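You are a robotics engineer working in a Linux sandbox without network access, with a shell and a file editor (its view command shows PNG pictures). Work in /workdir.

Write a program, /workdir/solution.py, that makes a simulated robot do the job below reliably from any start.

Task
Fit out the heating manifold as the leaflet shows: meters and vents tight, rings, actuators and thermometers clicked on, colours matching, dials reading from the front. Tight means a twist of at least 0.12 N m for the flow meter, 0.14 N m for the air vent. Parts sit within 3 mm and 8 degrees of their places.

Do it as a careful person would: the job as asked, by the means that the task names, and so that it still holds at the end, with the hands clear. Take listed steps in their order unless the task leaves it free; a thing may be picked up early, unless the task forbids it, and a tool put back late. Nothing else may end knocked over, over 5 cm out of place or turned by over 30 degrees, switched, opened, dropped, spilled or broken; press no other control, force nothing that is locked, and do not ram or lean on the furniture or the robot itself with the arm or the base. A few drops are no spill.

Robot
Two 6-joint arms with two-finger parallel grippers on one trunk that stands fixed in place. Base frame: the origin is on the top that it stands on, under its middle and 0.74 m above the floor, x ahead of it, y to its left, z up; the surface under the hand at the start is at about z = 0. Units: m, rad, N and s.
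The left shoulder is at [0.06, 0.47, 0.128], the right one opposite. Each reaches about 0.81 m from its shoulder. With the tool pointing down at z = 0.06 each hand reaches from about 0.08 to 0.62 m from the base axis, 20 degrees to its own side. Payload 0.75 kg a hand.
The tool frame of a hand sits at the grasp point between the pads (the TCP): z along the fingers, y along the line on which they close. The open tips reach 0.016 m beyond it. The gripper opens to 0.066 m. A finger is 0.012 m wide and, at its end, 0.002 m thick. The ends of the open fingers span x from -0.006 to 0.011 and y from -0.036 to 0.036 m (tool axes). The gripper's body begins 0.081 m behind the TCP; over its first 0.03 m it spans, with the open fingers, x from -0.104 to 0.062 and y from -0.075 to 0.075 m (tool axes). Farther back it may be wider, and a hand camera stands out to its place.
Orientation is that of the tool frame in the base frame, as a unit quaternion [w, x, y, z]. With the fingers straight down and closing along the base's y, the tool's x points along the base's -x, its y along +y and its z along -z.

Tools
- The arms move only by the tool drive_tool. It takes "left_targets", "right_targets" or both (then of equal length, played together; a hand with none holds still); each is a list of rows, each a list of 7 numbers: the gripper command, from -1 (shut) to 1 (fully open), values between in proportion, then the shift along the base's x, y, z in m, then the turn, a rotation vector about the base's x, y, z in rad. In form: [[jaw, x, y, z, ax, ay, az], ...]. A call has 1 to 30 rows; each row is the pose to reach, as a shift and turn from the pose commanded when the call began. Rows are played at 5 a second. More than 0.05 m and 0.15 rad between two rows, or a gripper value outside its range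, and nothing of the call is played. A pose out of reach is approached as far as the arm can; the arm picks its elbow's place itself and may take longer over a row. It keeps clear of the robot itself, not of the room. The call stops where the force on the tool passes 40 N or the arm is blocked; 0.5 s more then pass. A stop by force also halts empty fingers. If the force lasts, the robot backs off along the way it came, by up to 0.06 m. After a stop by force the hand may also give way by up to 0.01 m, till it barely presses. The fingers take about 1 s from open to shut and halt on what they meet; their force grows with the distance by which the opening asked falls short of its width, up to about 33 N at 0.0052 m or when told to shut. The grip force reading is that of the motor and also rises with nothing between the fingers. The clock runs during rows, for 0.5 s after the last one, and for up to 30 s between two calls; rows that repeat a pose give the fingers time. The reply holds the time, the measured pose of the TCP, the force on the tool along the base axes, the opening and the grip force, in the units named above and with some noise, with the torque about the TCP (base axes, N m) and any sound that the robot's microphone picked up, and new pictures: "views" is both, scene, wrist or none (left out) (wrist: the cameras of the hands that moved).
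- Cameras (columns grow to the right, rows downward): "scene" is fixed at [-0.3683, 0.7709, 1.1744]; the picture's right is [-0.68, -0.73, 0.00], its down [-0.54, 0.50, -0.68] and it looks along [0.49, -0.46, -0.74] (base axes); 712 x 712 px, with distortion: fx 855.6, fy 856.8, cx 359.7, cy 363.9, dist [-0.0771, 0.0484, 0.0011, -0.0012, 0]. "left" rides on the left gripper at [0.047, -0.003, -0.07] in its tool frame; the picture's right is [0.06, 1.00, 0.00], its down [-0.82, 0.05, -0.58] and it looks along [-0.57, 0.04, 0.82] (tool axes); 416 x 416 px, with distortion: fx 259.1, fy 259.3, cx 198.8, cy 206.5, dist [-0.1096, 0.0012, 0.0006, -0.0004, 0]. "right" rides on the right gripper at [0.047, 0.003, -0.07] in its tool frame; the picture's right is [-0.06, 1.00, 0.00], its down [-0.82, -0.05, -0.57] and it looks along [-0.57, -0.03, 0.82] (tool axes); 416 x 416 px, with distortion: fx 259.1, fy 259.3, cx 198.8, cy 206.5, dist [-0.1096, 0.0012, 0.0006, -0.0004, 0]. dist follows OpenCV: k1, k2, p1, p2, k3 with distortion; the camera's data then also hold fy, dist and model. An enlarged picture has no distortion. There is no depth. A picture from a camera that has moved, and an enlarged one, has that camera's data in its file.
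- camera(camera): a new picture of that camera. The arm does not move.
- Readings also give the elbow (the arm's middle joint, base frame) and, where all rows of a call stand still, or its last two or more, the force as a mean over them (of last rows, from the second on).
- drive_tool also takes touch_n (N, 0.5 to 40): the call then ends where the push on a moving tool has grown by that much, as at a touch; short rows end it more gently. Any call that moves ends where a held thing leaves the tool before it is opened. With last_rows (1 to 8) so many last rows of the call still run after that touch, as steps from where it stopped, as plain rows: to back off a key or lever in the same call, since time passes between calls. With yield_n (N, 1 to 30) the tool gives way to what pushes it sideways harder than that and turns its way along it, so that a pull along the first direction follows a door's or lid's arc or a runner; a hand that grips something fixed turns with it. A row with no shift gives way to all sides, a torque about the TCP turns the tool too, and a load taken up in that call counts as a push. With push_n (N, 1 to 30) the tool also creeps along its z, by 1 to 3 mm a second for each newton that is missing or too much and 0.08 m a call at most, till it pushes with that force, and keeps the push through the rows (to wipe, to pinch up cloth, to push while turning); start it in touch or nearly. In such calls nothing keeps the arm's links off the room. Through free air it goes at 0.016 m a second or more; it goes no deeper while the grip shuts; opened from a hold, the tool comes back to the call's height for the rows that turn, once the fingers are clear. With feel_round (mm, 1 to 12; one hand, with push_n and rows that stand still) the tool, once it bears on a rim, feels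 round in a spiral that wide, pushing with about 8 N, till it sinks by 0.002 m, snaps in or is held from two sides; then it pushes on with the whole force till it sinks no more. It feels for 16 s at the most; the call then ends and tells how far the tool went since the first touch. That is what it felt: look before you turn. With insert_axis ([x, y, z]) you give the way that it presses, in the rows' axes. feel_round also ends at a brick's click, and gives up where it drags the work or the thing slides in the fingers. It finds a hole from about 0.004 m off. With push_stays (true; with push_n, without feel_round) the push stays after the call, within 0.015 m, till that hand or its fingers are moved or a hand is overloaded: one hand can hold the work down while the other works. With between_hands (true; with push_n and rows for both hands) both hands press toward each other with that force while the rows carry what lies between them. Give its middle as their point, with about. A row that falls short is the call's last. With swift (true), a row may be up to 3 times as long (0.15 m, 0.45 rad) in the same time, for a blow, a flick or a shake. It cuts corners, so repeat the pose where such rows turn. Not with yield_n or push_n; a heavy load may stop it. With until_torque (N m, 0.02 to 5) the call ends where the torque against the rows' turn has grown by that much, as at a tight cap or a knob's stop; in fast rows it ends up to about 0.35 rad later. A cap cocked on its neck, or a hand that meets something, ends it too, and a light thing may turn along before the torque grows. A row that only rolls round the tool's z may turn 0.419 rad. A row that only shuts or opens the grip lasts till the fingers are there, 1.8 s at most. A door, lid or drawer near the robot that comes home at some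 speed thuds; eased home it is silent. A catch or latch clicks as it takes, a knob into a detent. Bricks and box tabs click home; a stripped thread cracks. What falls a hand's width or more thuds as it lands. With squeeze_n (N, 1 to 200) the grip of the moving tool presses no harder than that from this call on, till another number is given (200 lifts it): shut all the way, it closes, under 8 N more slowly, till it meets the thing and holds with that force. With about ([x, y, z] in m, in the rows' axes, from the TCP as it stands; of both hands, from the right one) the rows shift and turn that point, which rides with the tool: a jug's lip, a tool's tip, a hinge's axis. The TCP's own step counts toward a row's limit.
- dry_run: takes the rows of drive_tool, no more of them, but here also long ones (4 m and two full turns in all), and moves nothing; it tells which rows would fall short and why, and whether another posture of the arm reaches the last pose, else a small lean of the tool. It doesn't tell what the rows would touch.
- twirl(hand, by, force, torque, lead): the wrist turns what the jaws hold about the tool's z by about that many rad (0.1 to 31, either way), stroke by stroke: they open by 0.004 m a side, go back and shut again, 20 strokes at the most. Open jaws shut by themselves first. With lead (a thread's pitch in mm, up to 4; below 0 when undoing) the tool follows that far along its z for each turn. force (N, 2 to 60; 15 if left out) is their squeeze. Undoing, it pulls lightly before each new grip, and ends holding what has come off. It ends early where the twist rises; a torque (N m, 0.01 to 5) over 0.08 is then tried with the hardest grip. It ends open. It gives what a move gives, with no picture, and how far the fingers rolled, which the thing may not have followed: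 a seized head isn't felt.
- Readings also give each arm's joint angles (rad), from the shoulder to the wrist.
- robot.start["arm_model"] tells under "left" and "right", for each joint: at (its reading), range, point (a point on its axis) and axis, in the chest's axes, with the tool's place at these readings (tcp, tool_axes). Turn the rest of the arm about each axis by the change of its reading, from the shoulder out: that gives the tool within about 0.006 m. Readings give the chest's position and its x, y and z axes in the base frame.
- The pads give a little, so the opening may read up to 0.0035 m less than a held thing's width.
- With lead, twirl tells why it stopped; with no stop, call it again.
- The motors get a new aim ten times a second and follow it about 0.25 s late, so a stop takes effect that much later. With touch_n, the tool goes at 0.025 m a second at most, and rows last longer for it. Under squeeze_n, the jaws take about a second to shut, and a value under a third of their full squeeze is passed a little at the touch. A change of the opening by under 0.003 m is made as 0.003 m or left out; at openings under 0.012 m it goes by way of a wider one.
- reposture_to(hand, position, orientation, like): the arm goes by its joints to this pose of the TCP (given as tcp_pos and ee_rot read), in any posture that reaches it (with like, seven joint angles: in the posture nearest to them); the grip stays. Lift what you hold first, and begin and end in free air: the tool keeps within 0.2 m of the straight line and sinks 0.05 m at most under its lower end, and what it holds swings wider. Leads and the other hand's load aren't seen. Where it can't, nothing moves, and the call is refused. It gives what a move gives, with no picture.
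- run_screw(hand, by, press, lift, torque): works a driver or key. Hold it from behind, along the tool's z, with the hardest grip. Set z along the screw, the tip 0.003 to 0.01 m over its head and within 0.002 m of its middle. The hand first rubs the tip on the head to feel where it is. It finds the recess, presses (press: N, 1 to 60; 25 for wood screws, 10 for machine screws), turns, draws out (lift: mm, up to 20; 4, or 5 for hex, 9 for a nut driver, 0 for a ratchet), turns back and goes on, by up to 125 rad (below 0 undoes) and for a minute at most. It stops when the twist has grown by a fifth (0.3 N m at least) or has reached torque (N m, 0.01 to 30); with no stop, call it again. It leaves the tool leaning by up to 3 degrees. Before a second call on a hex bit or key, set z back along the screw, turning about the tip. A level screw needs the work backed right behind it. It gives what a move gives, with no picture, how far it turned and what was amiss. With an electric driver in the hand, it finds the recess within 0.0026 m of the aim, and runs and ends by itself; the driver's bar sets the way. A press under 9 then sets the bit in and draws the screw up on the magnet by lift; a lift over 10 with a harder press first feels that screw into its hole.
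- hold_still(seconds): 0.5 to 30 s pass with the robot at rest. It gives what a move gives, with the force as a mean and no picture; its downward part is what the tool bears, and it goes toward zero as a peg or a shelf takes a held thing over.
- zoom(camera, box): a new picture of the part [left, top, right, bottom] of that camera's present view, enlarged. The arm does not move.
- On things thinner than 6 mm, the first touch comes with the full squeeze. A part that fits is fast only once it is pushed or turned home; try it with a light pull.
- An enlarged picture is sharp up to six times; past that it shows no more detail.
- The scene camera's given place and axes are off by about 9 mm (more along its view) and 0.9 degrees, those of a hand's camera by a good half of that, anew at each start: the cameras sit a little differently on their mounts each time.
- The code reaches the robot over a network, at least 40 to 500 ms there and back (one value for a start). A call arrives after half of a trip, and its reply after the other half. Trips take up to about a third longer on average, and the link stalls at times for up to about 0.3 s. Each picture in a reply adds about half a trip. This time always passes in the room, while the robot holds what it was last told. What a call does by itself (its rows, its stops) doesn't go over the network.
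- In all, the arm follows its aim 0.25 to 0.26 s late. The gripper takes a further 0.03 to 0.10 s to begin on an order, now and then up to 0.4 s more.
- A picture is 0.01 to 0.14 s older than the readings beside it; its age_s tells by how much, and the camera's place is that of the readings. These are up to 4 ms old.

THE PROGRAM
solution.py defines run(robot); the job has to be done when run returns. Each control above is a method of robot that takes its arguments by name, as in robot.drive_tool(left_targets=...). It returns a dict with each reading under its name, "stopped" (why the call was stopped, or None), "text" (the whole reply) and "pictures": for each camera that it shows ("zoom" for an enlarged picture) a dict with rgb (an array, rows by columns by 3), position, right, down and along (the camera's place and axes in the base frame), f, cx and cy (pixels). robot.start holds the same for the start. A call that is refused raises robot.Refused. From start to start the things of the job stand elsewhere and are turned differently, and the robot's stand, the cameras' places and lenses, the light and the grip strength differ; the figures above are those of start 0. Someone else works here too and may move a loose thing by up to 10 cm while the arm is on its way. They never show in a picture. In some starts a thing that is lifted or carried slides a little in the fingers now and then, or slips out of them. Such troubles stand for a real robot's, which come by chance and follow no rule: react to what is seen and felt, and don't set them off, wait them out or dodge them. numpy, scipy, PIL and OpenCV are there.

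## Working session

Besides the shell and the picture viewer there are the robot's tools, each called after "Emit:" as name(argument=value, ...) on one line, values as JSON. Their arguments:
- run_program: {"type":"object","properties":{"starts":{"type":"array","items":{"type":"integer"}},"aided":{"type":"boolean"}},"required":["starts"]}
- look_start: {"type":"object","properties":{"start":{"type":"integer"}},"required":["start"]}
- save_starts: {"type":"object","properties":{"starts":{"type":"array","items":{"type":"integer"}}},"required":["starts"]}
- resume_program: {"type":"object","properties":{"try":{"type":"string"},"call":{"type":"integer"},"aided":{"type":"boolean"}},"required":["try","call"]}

Start 0 reads:
t: 0.0
left_tcp_pos: [0.3346, 0.38, 0.3308]
left_ee_rot: [-0.008, 0.001, 1.0, 0.002]
left_ft_force: [0.4, 0.9, 0.0]
left_ft_torque: [0.0, 0.03, 0.03]
left_gripper_width: 0.066
left_finger_force: 0.1
left_joint angles: [0.316, -0.169, 0.0, 1.412, 0.0, 1.915, 0.314]
left_elbow: [0.0681, 0.4669, 0.4342]
right_tcp_pos: [0.3946, -0.4696, 0.2022]
right_ee_rot: [-0.01, -0.003, 1.0, -0.001]
right_ft_force: [0.0, -0.2, 1.0]
right_ft_torque: [-0.03, -0.04, -0.02]
right_gripper_width: 0.066
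right_finger_force: 0.1
right_joint angles: [0.002, -0.065, 0.0, 1.733, -0.002, 1.494, -0.005]
right_elbow: [0.0998, -0.4701, 0.431]
chest position: [-0.0001, 0.0002, 0.1281]
chest axes: [[1.0, 0.0, 0.0], [0.0, 1.0, 0.0], [0.0, 0.0, 1.0]]
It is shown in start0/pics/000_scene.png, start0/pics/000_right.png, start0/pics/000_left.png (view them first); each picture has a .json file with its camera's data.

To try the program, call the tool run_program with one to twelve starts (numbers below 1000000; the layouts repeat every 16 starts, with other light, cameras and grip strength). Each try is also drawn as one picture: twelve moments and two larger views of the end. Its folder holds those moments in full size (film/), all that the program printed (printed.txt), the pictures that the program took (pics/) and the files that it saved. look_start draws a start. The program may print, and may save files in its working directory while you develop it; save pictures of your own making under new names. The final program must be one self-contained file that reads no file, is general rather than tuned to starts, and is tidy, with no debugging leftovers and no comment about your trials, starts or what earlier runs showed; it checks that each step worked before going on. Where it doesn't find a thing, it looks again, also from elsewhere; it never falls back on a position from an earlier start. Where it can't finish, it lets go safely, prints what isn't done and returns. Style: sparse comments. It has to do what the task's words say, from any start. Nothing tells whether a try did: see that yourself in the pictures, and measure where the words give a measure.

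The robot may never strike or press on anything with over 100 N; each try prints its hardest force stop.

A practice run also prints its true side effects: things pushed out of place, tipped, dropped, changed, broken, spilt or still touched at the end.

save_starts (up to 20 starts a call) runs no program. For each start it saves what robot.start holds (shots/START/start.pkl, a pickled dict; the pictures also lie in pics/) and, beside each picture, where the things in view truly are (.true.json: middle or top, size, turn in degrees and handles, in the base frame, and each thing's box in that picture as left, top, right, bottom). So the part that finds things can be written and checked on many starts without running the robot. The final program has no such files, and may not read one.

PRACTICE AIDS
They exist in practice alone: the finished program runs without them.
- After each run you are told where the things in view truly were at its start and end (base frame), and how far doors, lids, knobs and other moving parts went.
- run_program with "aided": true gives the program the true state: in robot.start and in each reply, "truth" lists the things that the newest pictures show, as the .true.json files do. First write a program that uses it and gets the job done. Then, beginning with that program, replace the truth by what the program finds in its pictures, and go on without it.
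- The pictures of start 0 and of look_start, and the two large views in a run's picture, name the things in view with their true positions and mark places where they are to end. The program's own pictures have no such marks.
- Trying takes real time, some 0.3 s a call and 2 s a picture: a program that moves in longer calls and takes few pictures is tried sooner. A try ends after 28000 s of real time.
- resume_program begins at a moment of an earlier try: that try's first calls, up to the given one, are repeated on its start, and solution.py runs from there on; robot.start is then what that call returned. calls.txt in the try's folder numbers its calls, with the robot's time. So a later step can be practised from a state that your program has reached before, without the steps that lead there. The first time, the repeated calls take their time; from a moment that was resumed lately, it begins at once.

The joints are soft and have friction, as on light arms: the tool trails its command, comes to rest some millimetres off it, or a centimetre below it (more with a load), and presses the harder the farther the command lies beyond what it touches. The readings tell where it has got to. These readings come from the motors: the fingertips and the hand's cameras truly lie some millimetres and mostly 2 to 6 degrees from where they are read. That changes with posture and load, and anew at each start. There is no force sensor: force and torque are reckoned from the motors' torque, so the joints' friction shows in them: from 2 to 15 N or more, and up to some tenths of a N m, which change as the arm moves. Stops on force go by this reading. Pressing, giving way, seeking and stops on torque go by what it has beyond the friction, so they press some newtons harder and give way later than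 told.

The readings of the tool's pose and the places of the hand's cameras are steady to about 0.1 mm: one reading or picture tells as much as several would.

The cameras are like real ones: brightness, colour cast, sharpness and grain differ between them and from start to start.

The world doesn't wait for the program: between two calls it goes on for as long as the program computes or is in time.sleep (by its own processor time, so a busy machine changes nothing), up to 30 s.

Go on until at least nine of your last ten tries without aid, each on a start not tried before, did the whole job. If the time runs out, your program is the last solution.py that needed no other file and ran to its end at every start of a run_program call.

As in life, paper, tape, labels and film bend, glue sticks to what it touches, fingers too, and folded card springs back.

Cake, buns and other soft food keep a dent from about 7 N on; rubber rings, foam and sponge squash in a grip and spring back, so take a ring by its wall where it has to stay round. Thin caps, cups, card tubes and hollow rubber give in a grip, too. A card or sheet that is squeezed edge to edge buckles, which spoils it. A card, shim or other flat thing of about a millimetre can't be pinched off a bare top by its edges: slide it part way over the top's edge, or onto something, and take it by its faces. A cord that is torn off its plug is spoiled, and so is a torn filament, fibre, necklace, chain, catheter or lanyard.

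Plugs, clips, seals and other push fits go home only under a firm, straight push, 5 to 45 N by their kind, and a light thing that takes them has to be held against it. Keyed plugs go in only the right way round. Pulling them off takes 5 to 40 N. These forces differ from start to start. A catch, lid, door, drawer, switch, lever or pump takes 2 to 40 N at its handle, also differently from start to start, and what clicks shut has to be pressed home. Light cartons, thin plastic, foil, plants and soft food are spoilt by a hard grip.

```bash
cd /workdir; ls -laR . | head -60; nproc; free -g; python3 -V
```

```text
.:
total 16
drwxr-xr-x  4 agent agent 4096 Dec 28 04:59 .
drwxr-xr-x 22 root  root  4096 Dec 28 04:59 ..
drwxr-xr-x  2 agent agent 4096 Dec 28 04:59 pics
drwxr-xr-x  3 agent agent 4096 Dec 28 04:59 start0

./pics:
total 8
drwxr-xr-x 2 agent agent 4096 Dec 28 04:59 .
drwxr-xr-x 4 agent agent 4096 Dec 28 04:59 ..

./start0:
total 12
drwxr-xr-x 3 agent agent 4096 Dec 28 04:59 .
drwxr-xr-x 4 agent agent 4096 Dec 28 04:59 ..
drwxr-xr-x 2 agent agent 4096 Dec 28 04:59 pics

./start0/pics:
total 1188
drwxr-xr-x 2 agent agent   4096 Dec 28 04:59 .
drwxr-xr-x 3 agent agent   4096 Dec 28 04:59 ..
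-rw-r--r-- 1 agent agent    276 Jan  1  1970 000_left.json
-rw-r--r-- 1 agent agent 246244 Jan  1  1970 000_left.png
-rw-r--r-- 1 agent agent    277 Jan  1  1970 000_right.json
-rw-r--r-- 1 agent agent 247882 Jan  1  1970 000_right.png
-rw-r--r-- 1 agent agent    279 Jan  1  1970 000_scene.json
-rw-r--r-- 1 agent agent 694804 Jan  1  1970 000_scene.png
2
               total        used        free      shared  buff/cache   available
Mem:               3           0           3           0           0           3
Swap:              0           0           0
Python 3.13.15
```

View /workdir/start0/pics/000_scene.png

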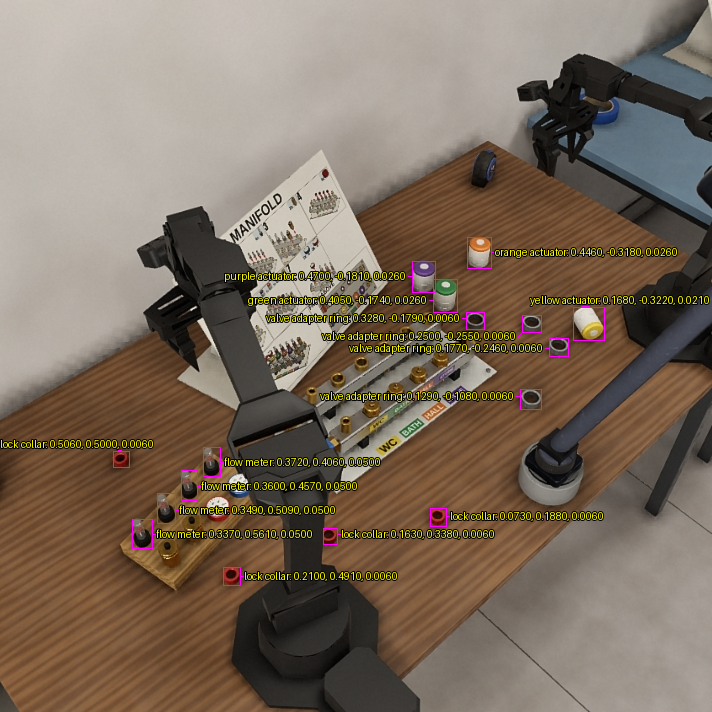

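View /workdir/start0/pics/000_right.png

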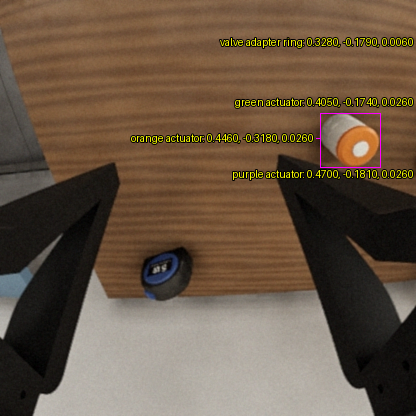

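View /workdir/start0/pics/000_left.png

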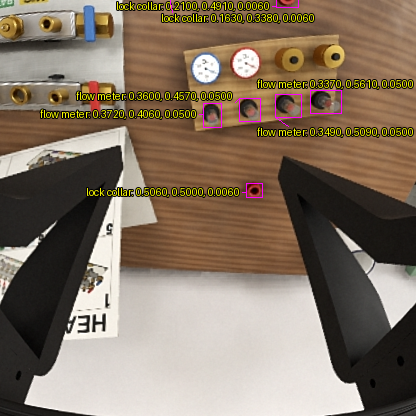

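Emit:
save_starts(starts=[0,1,2,3,4,5,6,7,8,9,10,11,12,13,14,15])

```text
shots/0: start.pkl, pics/000_scene.true.json, pics/000_right.true.json, pics/000_left.true.json
shots/1: start.pkl, pics/000_scene.true.json, pics/000_right.true.json, pics/000_left.true.json
shots/2: start.pkl, pics/000_scene.true.json, pics/000_right.true.json, pics/000_left.true.json
shots/3: start.pkl, pics/000_scene.true.json, pics/000_right.true.json, pics/000_left.true.json
shots/4: start.pkl, pics/000_scene.true.json, pics/000_right.true.json, pics/000_left.true.json
shots/5: start.pkl, pics/000_scene.true.json, pics/000_right.true.json, pics/000_left.true.json
shots/6: start.pkl, pics/000_scene.true.json, pics/000_right.true.json, pics/000_left.true.json
shots/7: start.pkl, pics/000_scene.true.json, pics/000_right.true.json, pics/000_left.true.json
shots/8: start.pkl, pics/000_scene.true.json, pics/000_right.true.json, pics/000_left.true.json
shots/9: start.pkl, pics/000_scene.true.json, pics/000_right.true.json, pics/000_left.true.json
shots/10: start.pkl, pics/000_scene.true.json, pics/000_right.true.json, pics/000_left.true.json
shots/11: start.pkl, pics/000_scene.true.json, pics/000_right.true.json, pics/000_left.true.json
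shots/12: start.pkl, pics/000_scene.true.json, pics/000_right.true.json, pics/000_left.true.json
shots/13: start.pkl, pics/000_scene.true.json, pics/000_right.true.json, pics/000_left.true.json
shots/14: start.pkl, pics/000_scene.true.json, pics/000_right.true.json, pics/000_left.true.json
shots/15: start.pkl, pics/000_scene.true.json, pics/000_right.true.json, pics/000_left.true.json
```

```bash
cd /workdir; cat start0/pics/*.json; ls -R shots | head -30; pip list 2>/dev/null
```

```text
{"position": [0.2882, 0.3767, 0.4016], "right": [-0.0567, 0.9984, 0.0067], "down": [0.8261, 0.0432, 0.5619], "along": [0.5607, 0.0374, -0.8272], "f": 259.1, "cx": 198.8, "cy": 206.5, "fy": 259.3, "dist": [-0.1096, 0.0012, 0.0006, -0.0004, 0], "model": "radial", "age_s": 0.09}{"position": [0.3489, -0.4668, 0.2731], "right": [0.0548, 0.9985, -0.001], "down": [0.8291, -0.045, 0.5573], "along": [0.5565, -0.0313, -0.8303], "f": 259.1, "cx": 198.8, "cy": 206.5, "fy": 259.3, "dist": [-0.1096, 0.0012, 0.0006, -0.0004, 0], "model": "radial", "age_s": 0.11}{"position": [-0.3683, 0.7709, 1.1744], "right": [-0.6821, -0.7313, 0.0], "down": [-0.5394, 0.5031, -0.6752], "along": [0.4938, -0.4605, -0.7376], "f": 855.6, "cx": 359.7, "cy": 363.9, "fy": 856.8, "dist": [-0.0771, 0.0484, 0.0011, -0.0012, 0], "model": "radial", "age_s": 0.085}shots:
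0
1
10
11
12
13
14
15
2
3
4
5
6
7
8
9

shots/0:
pics
start.pkl

shots/0/pics:
000_left.json
000_left.png
000_left.true.json
000_right.json
000_right.png
000_right.true.json
000_scene.json
```

```bash
cd /workdir; cat shots/0/pics/000_scene.true.json; echo; cat shots/0/pics/000_left.true.json; python3 -c "
import pickle
d=pickle.load(open('shots/0/start.pkl','rb'))
for k,v in d.items():
    if k!='pictures': print(k,':',v)
for k,v in d['pictures'].items():
    print(k,{a:(b if a!='rgb' else b.shape) for a,b in v.items()})
import numpy,scipy,cv2,PIL
print(numpy.__version__,scipy.__version__,cv2.__version__,PIL.__version__)
"; python3 -c "import matplotlib" ; python3 -c "import sklearn"; python3 -c "import torch"; which gcc g++ cc
```

```text
{"time_s": 0.0, "things": [{"name": "lock collar", "centre": [0.21, 0.491, 0.006], "size": [0.025, 0.025, 0.012], "yaw": 7.0, "tilt": 0, "foot_top_z": [0.0, 0.012], "box": [223, 567, 240, 585]}, {"name": "lock collar", "centre": [0.506, 0.5, 0.006], "size": [0.025, 0.025, 0.012], "yaw": 38.0, "tilt": 0, "foot_top_z": [0.0, 0.012], "box": [113, 451, 129, 467]}, {"name": "lock collar", "centre": [0.073, 0.188, 0.006], "size": [0.025, 0.025, 0.012], "yaw": 140.0, "tilt": 0, "foot_top_z": [0.0, 0.012], "box": [430, 508, 446, 526]}, {"name": "lock collar", "centre": [0.163, 0.338, 0.006], "size": [0.025, 0.025, 0.012], "yaw": -123.0, "tilt": 0, "foot_top_z": [0.0, 0.012], "box": [323, 528, 337, 544]}, {"name": "flow meter", "centre": [0.337, 0.561, 0.05], "size": [0.025, 0.025, 0.064], "yaw": -77.0, "tilt": 0, "foot_top_z": [0.018, 0.082], "box": [132, 519, 152, 548]}, {"name": "valve adapter ring", "centre": [0.129, -0.108, 0.006], "size": [0.035, 0.035, 0.012], "yaw": -89.0, "tilt": 0, "foot_top_z": [0.0, 0.012], "box": [520, 389, 541,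 409]}, {"name": "yellow actuator", "centre": [0.168, -0.322, 0.021], "size": [0.042, 0.042, 0.052], "yaw": -29.0, "tilt": 90, "foot_top_z": [0.0, 0.042], "box": [573, 307, 604, 340]}, {"name": "flow meter", "centre": [0.349, 0.509, 0.05], "size": [0.025, 0.025, 0.064], "yaw": -77.0, "tilt": 0, "foot_top_z": [0.018, 0.082], "box": [157, 493, 175, 523]}, {"name": "valve adapter ring", "centre": [0.177, -0.246, 0.006], "size": [0.035, 0.035, 0.012], "yaw": -111.0, "tilt": 0, "foot_top_z": [0.0, 0.012], "box": [549, 338, 568, 356]}, {"name": "green actuator", "centre": [0.405, -0.174, 0.026], "size": [0.042, 0.042, 0.052], "yaw": -85.0, "tilt": 0, "foot_top_z": [0.0, 0.052], "box": [433, 279, 457, 312]}, {"name": "flow meter", "centre": [0.36, 0.457, 0.05], "size": [0.025, 0.025, 0.064], "yaw": -77.0, "tilt": 0, "foot_top_z": [0.018, 0.082], "box": [181, 470, 197, 500]}, {"name": "valve adapter ring", "centre": [0.328, -0.179, 0.006], "size": [0.035, 0.035, 0.012], "yaw": -124.0, "tilt": 0, "foot_top_z": [0.0, 0.012], "box": [466, 312, 484, 329]}, {"name": "orange actuator", "centre": [0.446, -0.318, 0.026], "size": [0.042, 0.042, 0.052], "yaw": -118.0, "tilt": 0, "foot_top_z": [0.0, 0.052], "box": [467, 237, 491, 268]}, {"name": "flow meter", "centre": [0.372, 0.406, 0.05], "size": [0.025, 0.025, 0.064], "yaw": -77.0, "tilt": 0, "foot_top_z": [0.018, 0.082], "box": [203, 447, 220, 476]}, {"name": "valve adapter ring", "centre": [0.25, -0.255, 0.006], "size": [0.035, 0.035, 0.012], "yaw": -63.0, "tilt": 0, "foot_top_z": [0.0, 0.012], "box": [522, 315, 541, 332]}, {"name": "purple actuator", "centre": [0.47, -0.181, 0.026], "size": [0.042, 0.042, 0.052], "yaw": -75.0, "tilt": 0, "foot_top_z": [0.0, 0.052], "box": [412, 261, 435, 292]}]}
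{"time_s": 0.0, "things": [{"name": "lock collar", "centre": [0.21, 0.491, 0.006], "size": [0.025, 0.025, 0.012], "yaw": 7.0, "tilt": 0, "foot_top_z": [0.0, 0.012], "box": [276, -16, 298, 7]}, {"name": "lock collar", "centre": [0.506, 0.5, 0.006], "size": [0.025, 0.025, 0.012], "yaw": 38.0, "tilt": 0, "foot_top_z": [0.0, 0.012], "box": [246, 183, 262, 197]}, {"name": "lock collar", "centre": [0.073, 0.188, 0.006], "size": [0.025, 0.025, 0.012], "yaw": 140.0, "tilt": 0, "foot_top_z": [0.0, 0.012]}, {"name": "lock collar", "centre": [0.163, 0.338, 0.006], "size": [0.025, 0.025, 0.012], "yaw": -123.0, "tilt": 0, "foot_top_z": [0.0, 0.012], "box": [161, -67, 184, -45]}, {"name": "flow meter", "centre": [0.337, 0.561, 0.05], "size": [0.025, 0.025, 0.064], "yaw": -77.0, "tilt": 0, "foot_top_z": [0.018, 0.082], "box": [310, 90, 341, 113]}, {"name": "valve adapter ring", "centre": [0.129, -0.108, 0.006], "size": [0.035, 0.035, 0.012], "yaw": -89.0, "tilt": 0, "foot_top_z": [0.0, 0.012]}, {"name": "yellow actuator", "centre": [0.168, -0.322, 0.021], "size": [0.042, 0.042, 0.052], "yaw": -29.0, "tilt": 90, "foot_top_z": [0.0, 0.042]}, {"name": "flow meter", "centre": [0.349, 0.509, 0.05], "size": [0.025, 0.025, 0.064], "yaw": -77.0, "tilt": 0, "foot_top_z": [0.018, 0.082], "box": [275, 94, 301, 117]}, {"name": "valve adapter ring", "centre": [0.177, -0.246, 0.006], "size": [0.035, 0.035, 0.012], "yaw": -111.0, "tilt": 0, "foot_top_z": [0.0, 0.012]}, {"name": "green actuator", "centre": [0.405, -0.174, 0.026], "size": [0.042, 0.042, 0.052], "yaw": -85.0, "tilt": 0, "foot_top_z": [0.0, 0.052]}, {"name": "flow meter", "centre": [0.36, 0.457, 0.05], "size": [0.025, 0.025, 0.064], "yaw": -77.0, "tilt": 0, "foot_top_z": [0.018, 0.082], "box": [239, 98, 260, 121]}, {"name": "valve adapter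 ring", "centre": [0.328, -0.179, 0.006], "size": [0.035, 0.035, 0.012], "yaw": -124.0, "tilt": 0, "foot_top_z": [0.0, 0.012]}, {"name": "orange actuator", "centre": [0.446, -0.318, 0.026], "size": [0.042, 0.042, 0.052], "yaw": -118.0, "tilt": 0, "foot_top_z": [0.0, 0.052]}, {"name": "flow meter", "centre": [0.372, 0.406, 0.05], "size": [0.025, 0.025, 0.064], "yaw": -77.0, "tilt": 0, "foot_top_z": [0.018, 0.082], "box": [203, 103, 221, 127]}, {"name": "valve adapter ring", "centre": [0.25, -0.255, 0.006], "size": [0.035, 0.035, 0.012], "yaw": -63.0, "tilt": 0, "foot_top_z": [0.0, 0.012]}, {"name": "purple actuator", "centre": [0.47, -0.181, 0.026], "size": [0.042, 0.042, 0.052], "yaw": -75.0, "tilt": 0, "foot_top_z": [0.0, 0.052]}]}stopped : None
text : t: 0.0
left_tcp_pos: [0.3346, 0.38, 0.3308]
left_ee_rot: [-0.008, 0.001, 1.0, 0.002]
left_ft_force: [0.4, 0.9, 0.0]
left_ft_torque: [0.0, 0.03, 0.03]
left_gripper_width: 0.066
left_finger_force: 0.1
left_joint angles: [0.316, -0.169, 0.0, 1.412, 0.0, 1.915, 0.314]
left_elbow: [0.0681, 0.4669, 0.4342]
right_tcp_pos: [0.3946, -0.4696, 0.2022]
right_ee_rot: [-0.01, -0.003, 1.0, -0.001]
right_ft_force: [0.0, -0.2, 1.0]
right_ft_torque: [-0.03, -0.04, -0.02]
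right_gripper_width: 0.066
right_finger_force: 0.1
right_joint angles: [0.002, -0.065, 0.0, 1.733, -0.002, 1.494, -0.005]
right_elbow: [0.0998, -0.4701, 0.431]
chest position: [-0.0001, 0.0002, 0.1281]
chest axes: [[1.0, 0.0, 0.0], [0.0, 1.0, 0.0], [0.0, 0.0, 1.0]]
t : 0.0
left_tcp_pos : [0.3346, 0.38, 0.3308]
left_ee_rot : [-0.008, 0.001, 1.0, 0.002]
left_ft_force : [0.4, 0.9, 0.0]
left_ft_torque : [0.0, 0.03, 0.03]
left_gripper_width : 0.066
left_finger_force : 0.1
left_joint angles : [0.316, -0.169, 0.0, 1.412, 0.0, 1.915, 0.314]
left_elbow : [0.0681, 0.4669, 0.4342]
right_tcp_pos : [0.3946, -0.4696, 0.2022]
right_ee_rot : [-0.01, -0.003, 1.0, -0.001]
right_ft_force : [0.0, -0.2, 1.0]
right_ft_torque : [-0.03, -0.04, -0.02]
right_gripper_width : 0.066
right_finger_force : 0.1
right_joint angles : [0.002, -0.065, 0.0, 1.733, -0.002, 1.494, -0.005]
right_elbow : [0.0998, -0.4701, 0.431]
chest position : [-0.0001, 0.0002, 0.1281]
chest axes : [[1.0, 0.0, 0.0], [0.0, 1.0, 0.0], [0.0, 0.0, 1.0]]
arm_model : {'left': {'at': [0.31556, -0.1693, 0.0, 1.41267, 0.00087, 1.91463, 0.31364], 'range': [[-3.05433, 3.05433], [-1.81514, 1.22173], [0.0, 0.0], [0.03491, 3.10669], [-3.05433, 3.05433], [-1.8326, 2.19911], [-3.05433, 3.05433]], 'point': [[0.06, 0.47, -0.048], [0.06, 0.47, 0.0], [0.06, 0.47, 0.0], [0.0677, 0.4675, 0.3058], [0.2478, 0.4087, 0.3701], [0.3378, 0.3793, 0.4023], [0.3361, 0.3798, 0.2976]], 'axis': [[0.0, 0.0, -1.0], [0.3103, 0.9506, 0.0], [0.0, 0.0, 0.0], [0.3103, 0.9506, 0.0], [-0.9001, 0.2938, -0.3217], [0.3105, 0.9506, -0.0008], [0.0157, -0.0043, 0.9999]], 'slides': [False, False, False, False, False, False, False], 'tcp': [0.3347, 0.3802, 0.2026], 'tool_axes': [[-0.9999, 0.0013, 0.0149], [0.0013, 1.0, 0.0043], [-0.0149, 0.0043, -0.9999]]}, 'right': {'at': [0.00209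, -0.0644, 0.0, 1.73311, -0.00105, 1.49365, -0.00489], 'range': [[-3.05433, 3.05433], [-1.81514, 1.22173], [0.0, 0.0], [0.03491, 3.10669], [-3.05433, 3.05433], [-1.8326, 2.19911], [-3.05433, 3.05433]], 'point': [[0.06, -0.47, -0.048], [0.06, -0.47, 0.0], [0.06, -0.47, 0.0], [0.1001, -0.4699, 0.3032], [0.2992, -0.4695, 0.2837], [0.3987, -0.4693, 0.2739], [0.3965, -0.4694, 0.1692]], 'axis': [[0.0, 0.0, 1.0], [-0.0021, 1.0, 0.0], [0.0, 0.0, 0.0], [-0.0021, 1.0, 0.0], [0.9952, 0.0021, -0.0977], [-0.0022, 1.0, -0.001], [-0.0207, -0.001, -0.9998]], 'slides': [False, False, False, False, False, False, False], 'tcp': [0.3946, -0.4695, 0.0742], 'tool_axes': [[-0.9998, -0.0063, 0.0199], [-0.0063, 1.0, -0.0009], [-0.0199, -0.001, -0.9998]]}}
scene {'position': array([-0.3683,  0.7709,  1.1744]), 'right': array([-0.6821, -0.7313,  0.    ]), 'down': array([-0.5394,  0.5031, -0.6752]), 'along': array([ 0.4938, -0.4605, -0.7376]), 'f': 855.6, 'cx': 359.7, 'cy': 363.9, 'fy': 856.8, 'dist': array([-0.0771,  0.0484,  0.0011, -0.0012,  0.    ]), 'model': 'radial', 'age_s': 0.085, 'rgb': (712, 712, 3)}
right {'position': array([ 0.3489, -0.4668,  0.2731]), 'right': array([ 0.0548,  0.9985, -0.001 ]), 'down': array([ 0.8291, -0.045 ,  0.5573]), 'along': array([ 0.5565, -0.0313, -0.8303]), 'f': 259.1, 'cx': 198.8, 'cy': 206.5, 'fy': 259.3, 'dist': array([-0.1096,  0.0012,  0.0006, -0.0004,  0.    ]), 'model': 'radial', 'age_s': 0.11, 'rgb': (416, 416, 3)}
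left {'position': array([0.2882, 0.3767, 0.4016]), 'right': array([-0.0567,  0.9984,  0.0067]), 'down': array([0.8261, 0.0432, 0.5619]), 'along': array([ 0.5607,  0.0374, -0.8272]), 'f': 259.1, 'cx': 198.8, 'cy': 206.5, 'fy': 259.3, 'dist': array([-0.1096,  0.0012,  0.0006, -0.0004,  0.    ]), 'model': 'radial', 'age_s': 0.09, 'rgb': (416, 416, 3)}
2.3.5 1.16.1 4.12.0 12.3.0Traceback (most recent call last):
  File "<string>", line 1, in <module>
    import matplotlib
ModuleNotFoundError: No module named 'matplotlib'
Traceback (most recent call last):
  File "<string>", line 1, in <module>
    import sklearn
ModuleNotFoundError: No module named 'sklearn'
Traceback (most recent call last):
  File "<string>", line 1, in <module>
    import torch
ModuleNotFoundError: No module named 'torch'
which: no gcc in (/usr/local/sbin:/usr/local/bin:/usr/sbin:/usr/bin:/sbin:/bin)
which: no g++ in (/usr/local/sbin:/usr/local/bin:/usr/sbin:/usr/bin:/sbin:/bin)
which: no cc in (/usr/local/sbin:/usr/local/bin:/usr/sbin:/usr/bin:/sbin:/bin)
```

```bash
cd /workdir; mkdir -p v; python3 -c "
import cv2,numpy as np
for g in range(4):
    ims=[cv2.imread(f'shots/{s}/pics/000_scene.png') for s in range(g*4,g*4+4)]
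    cv2.imwrite(f'v/sc{g}.png',np.vstack([np.hstack(ims[:2]),np.hstack(ims[2:])]))
"
```

```text
(no output)
```

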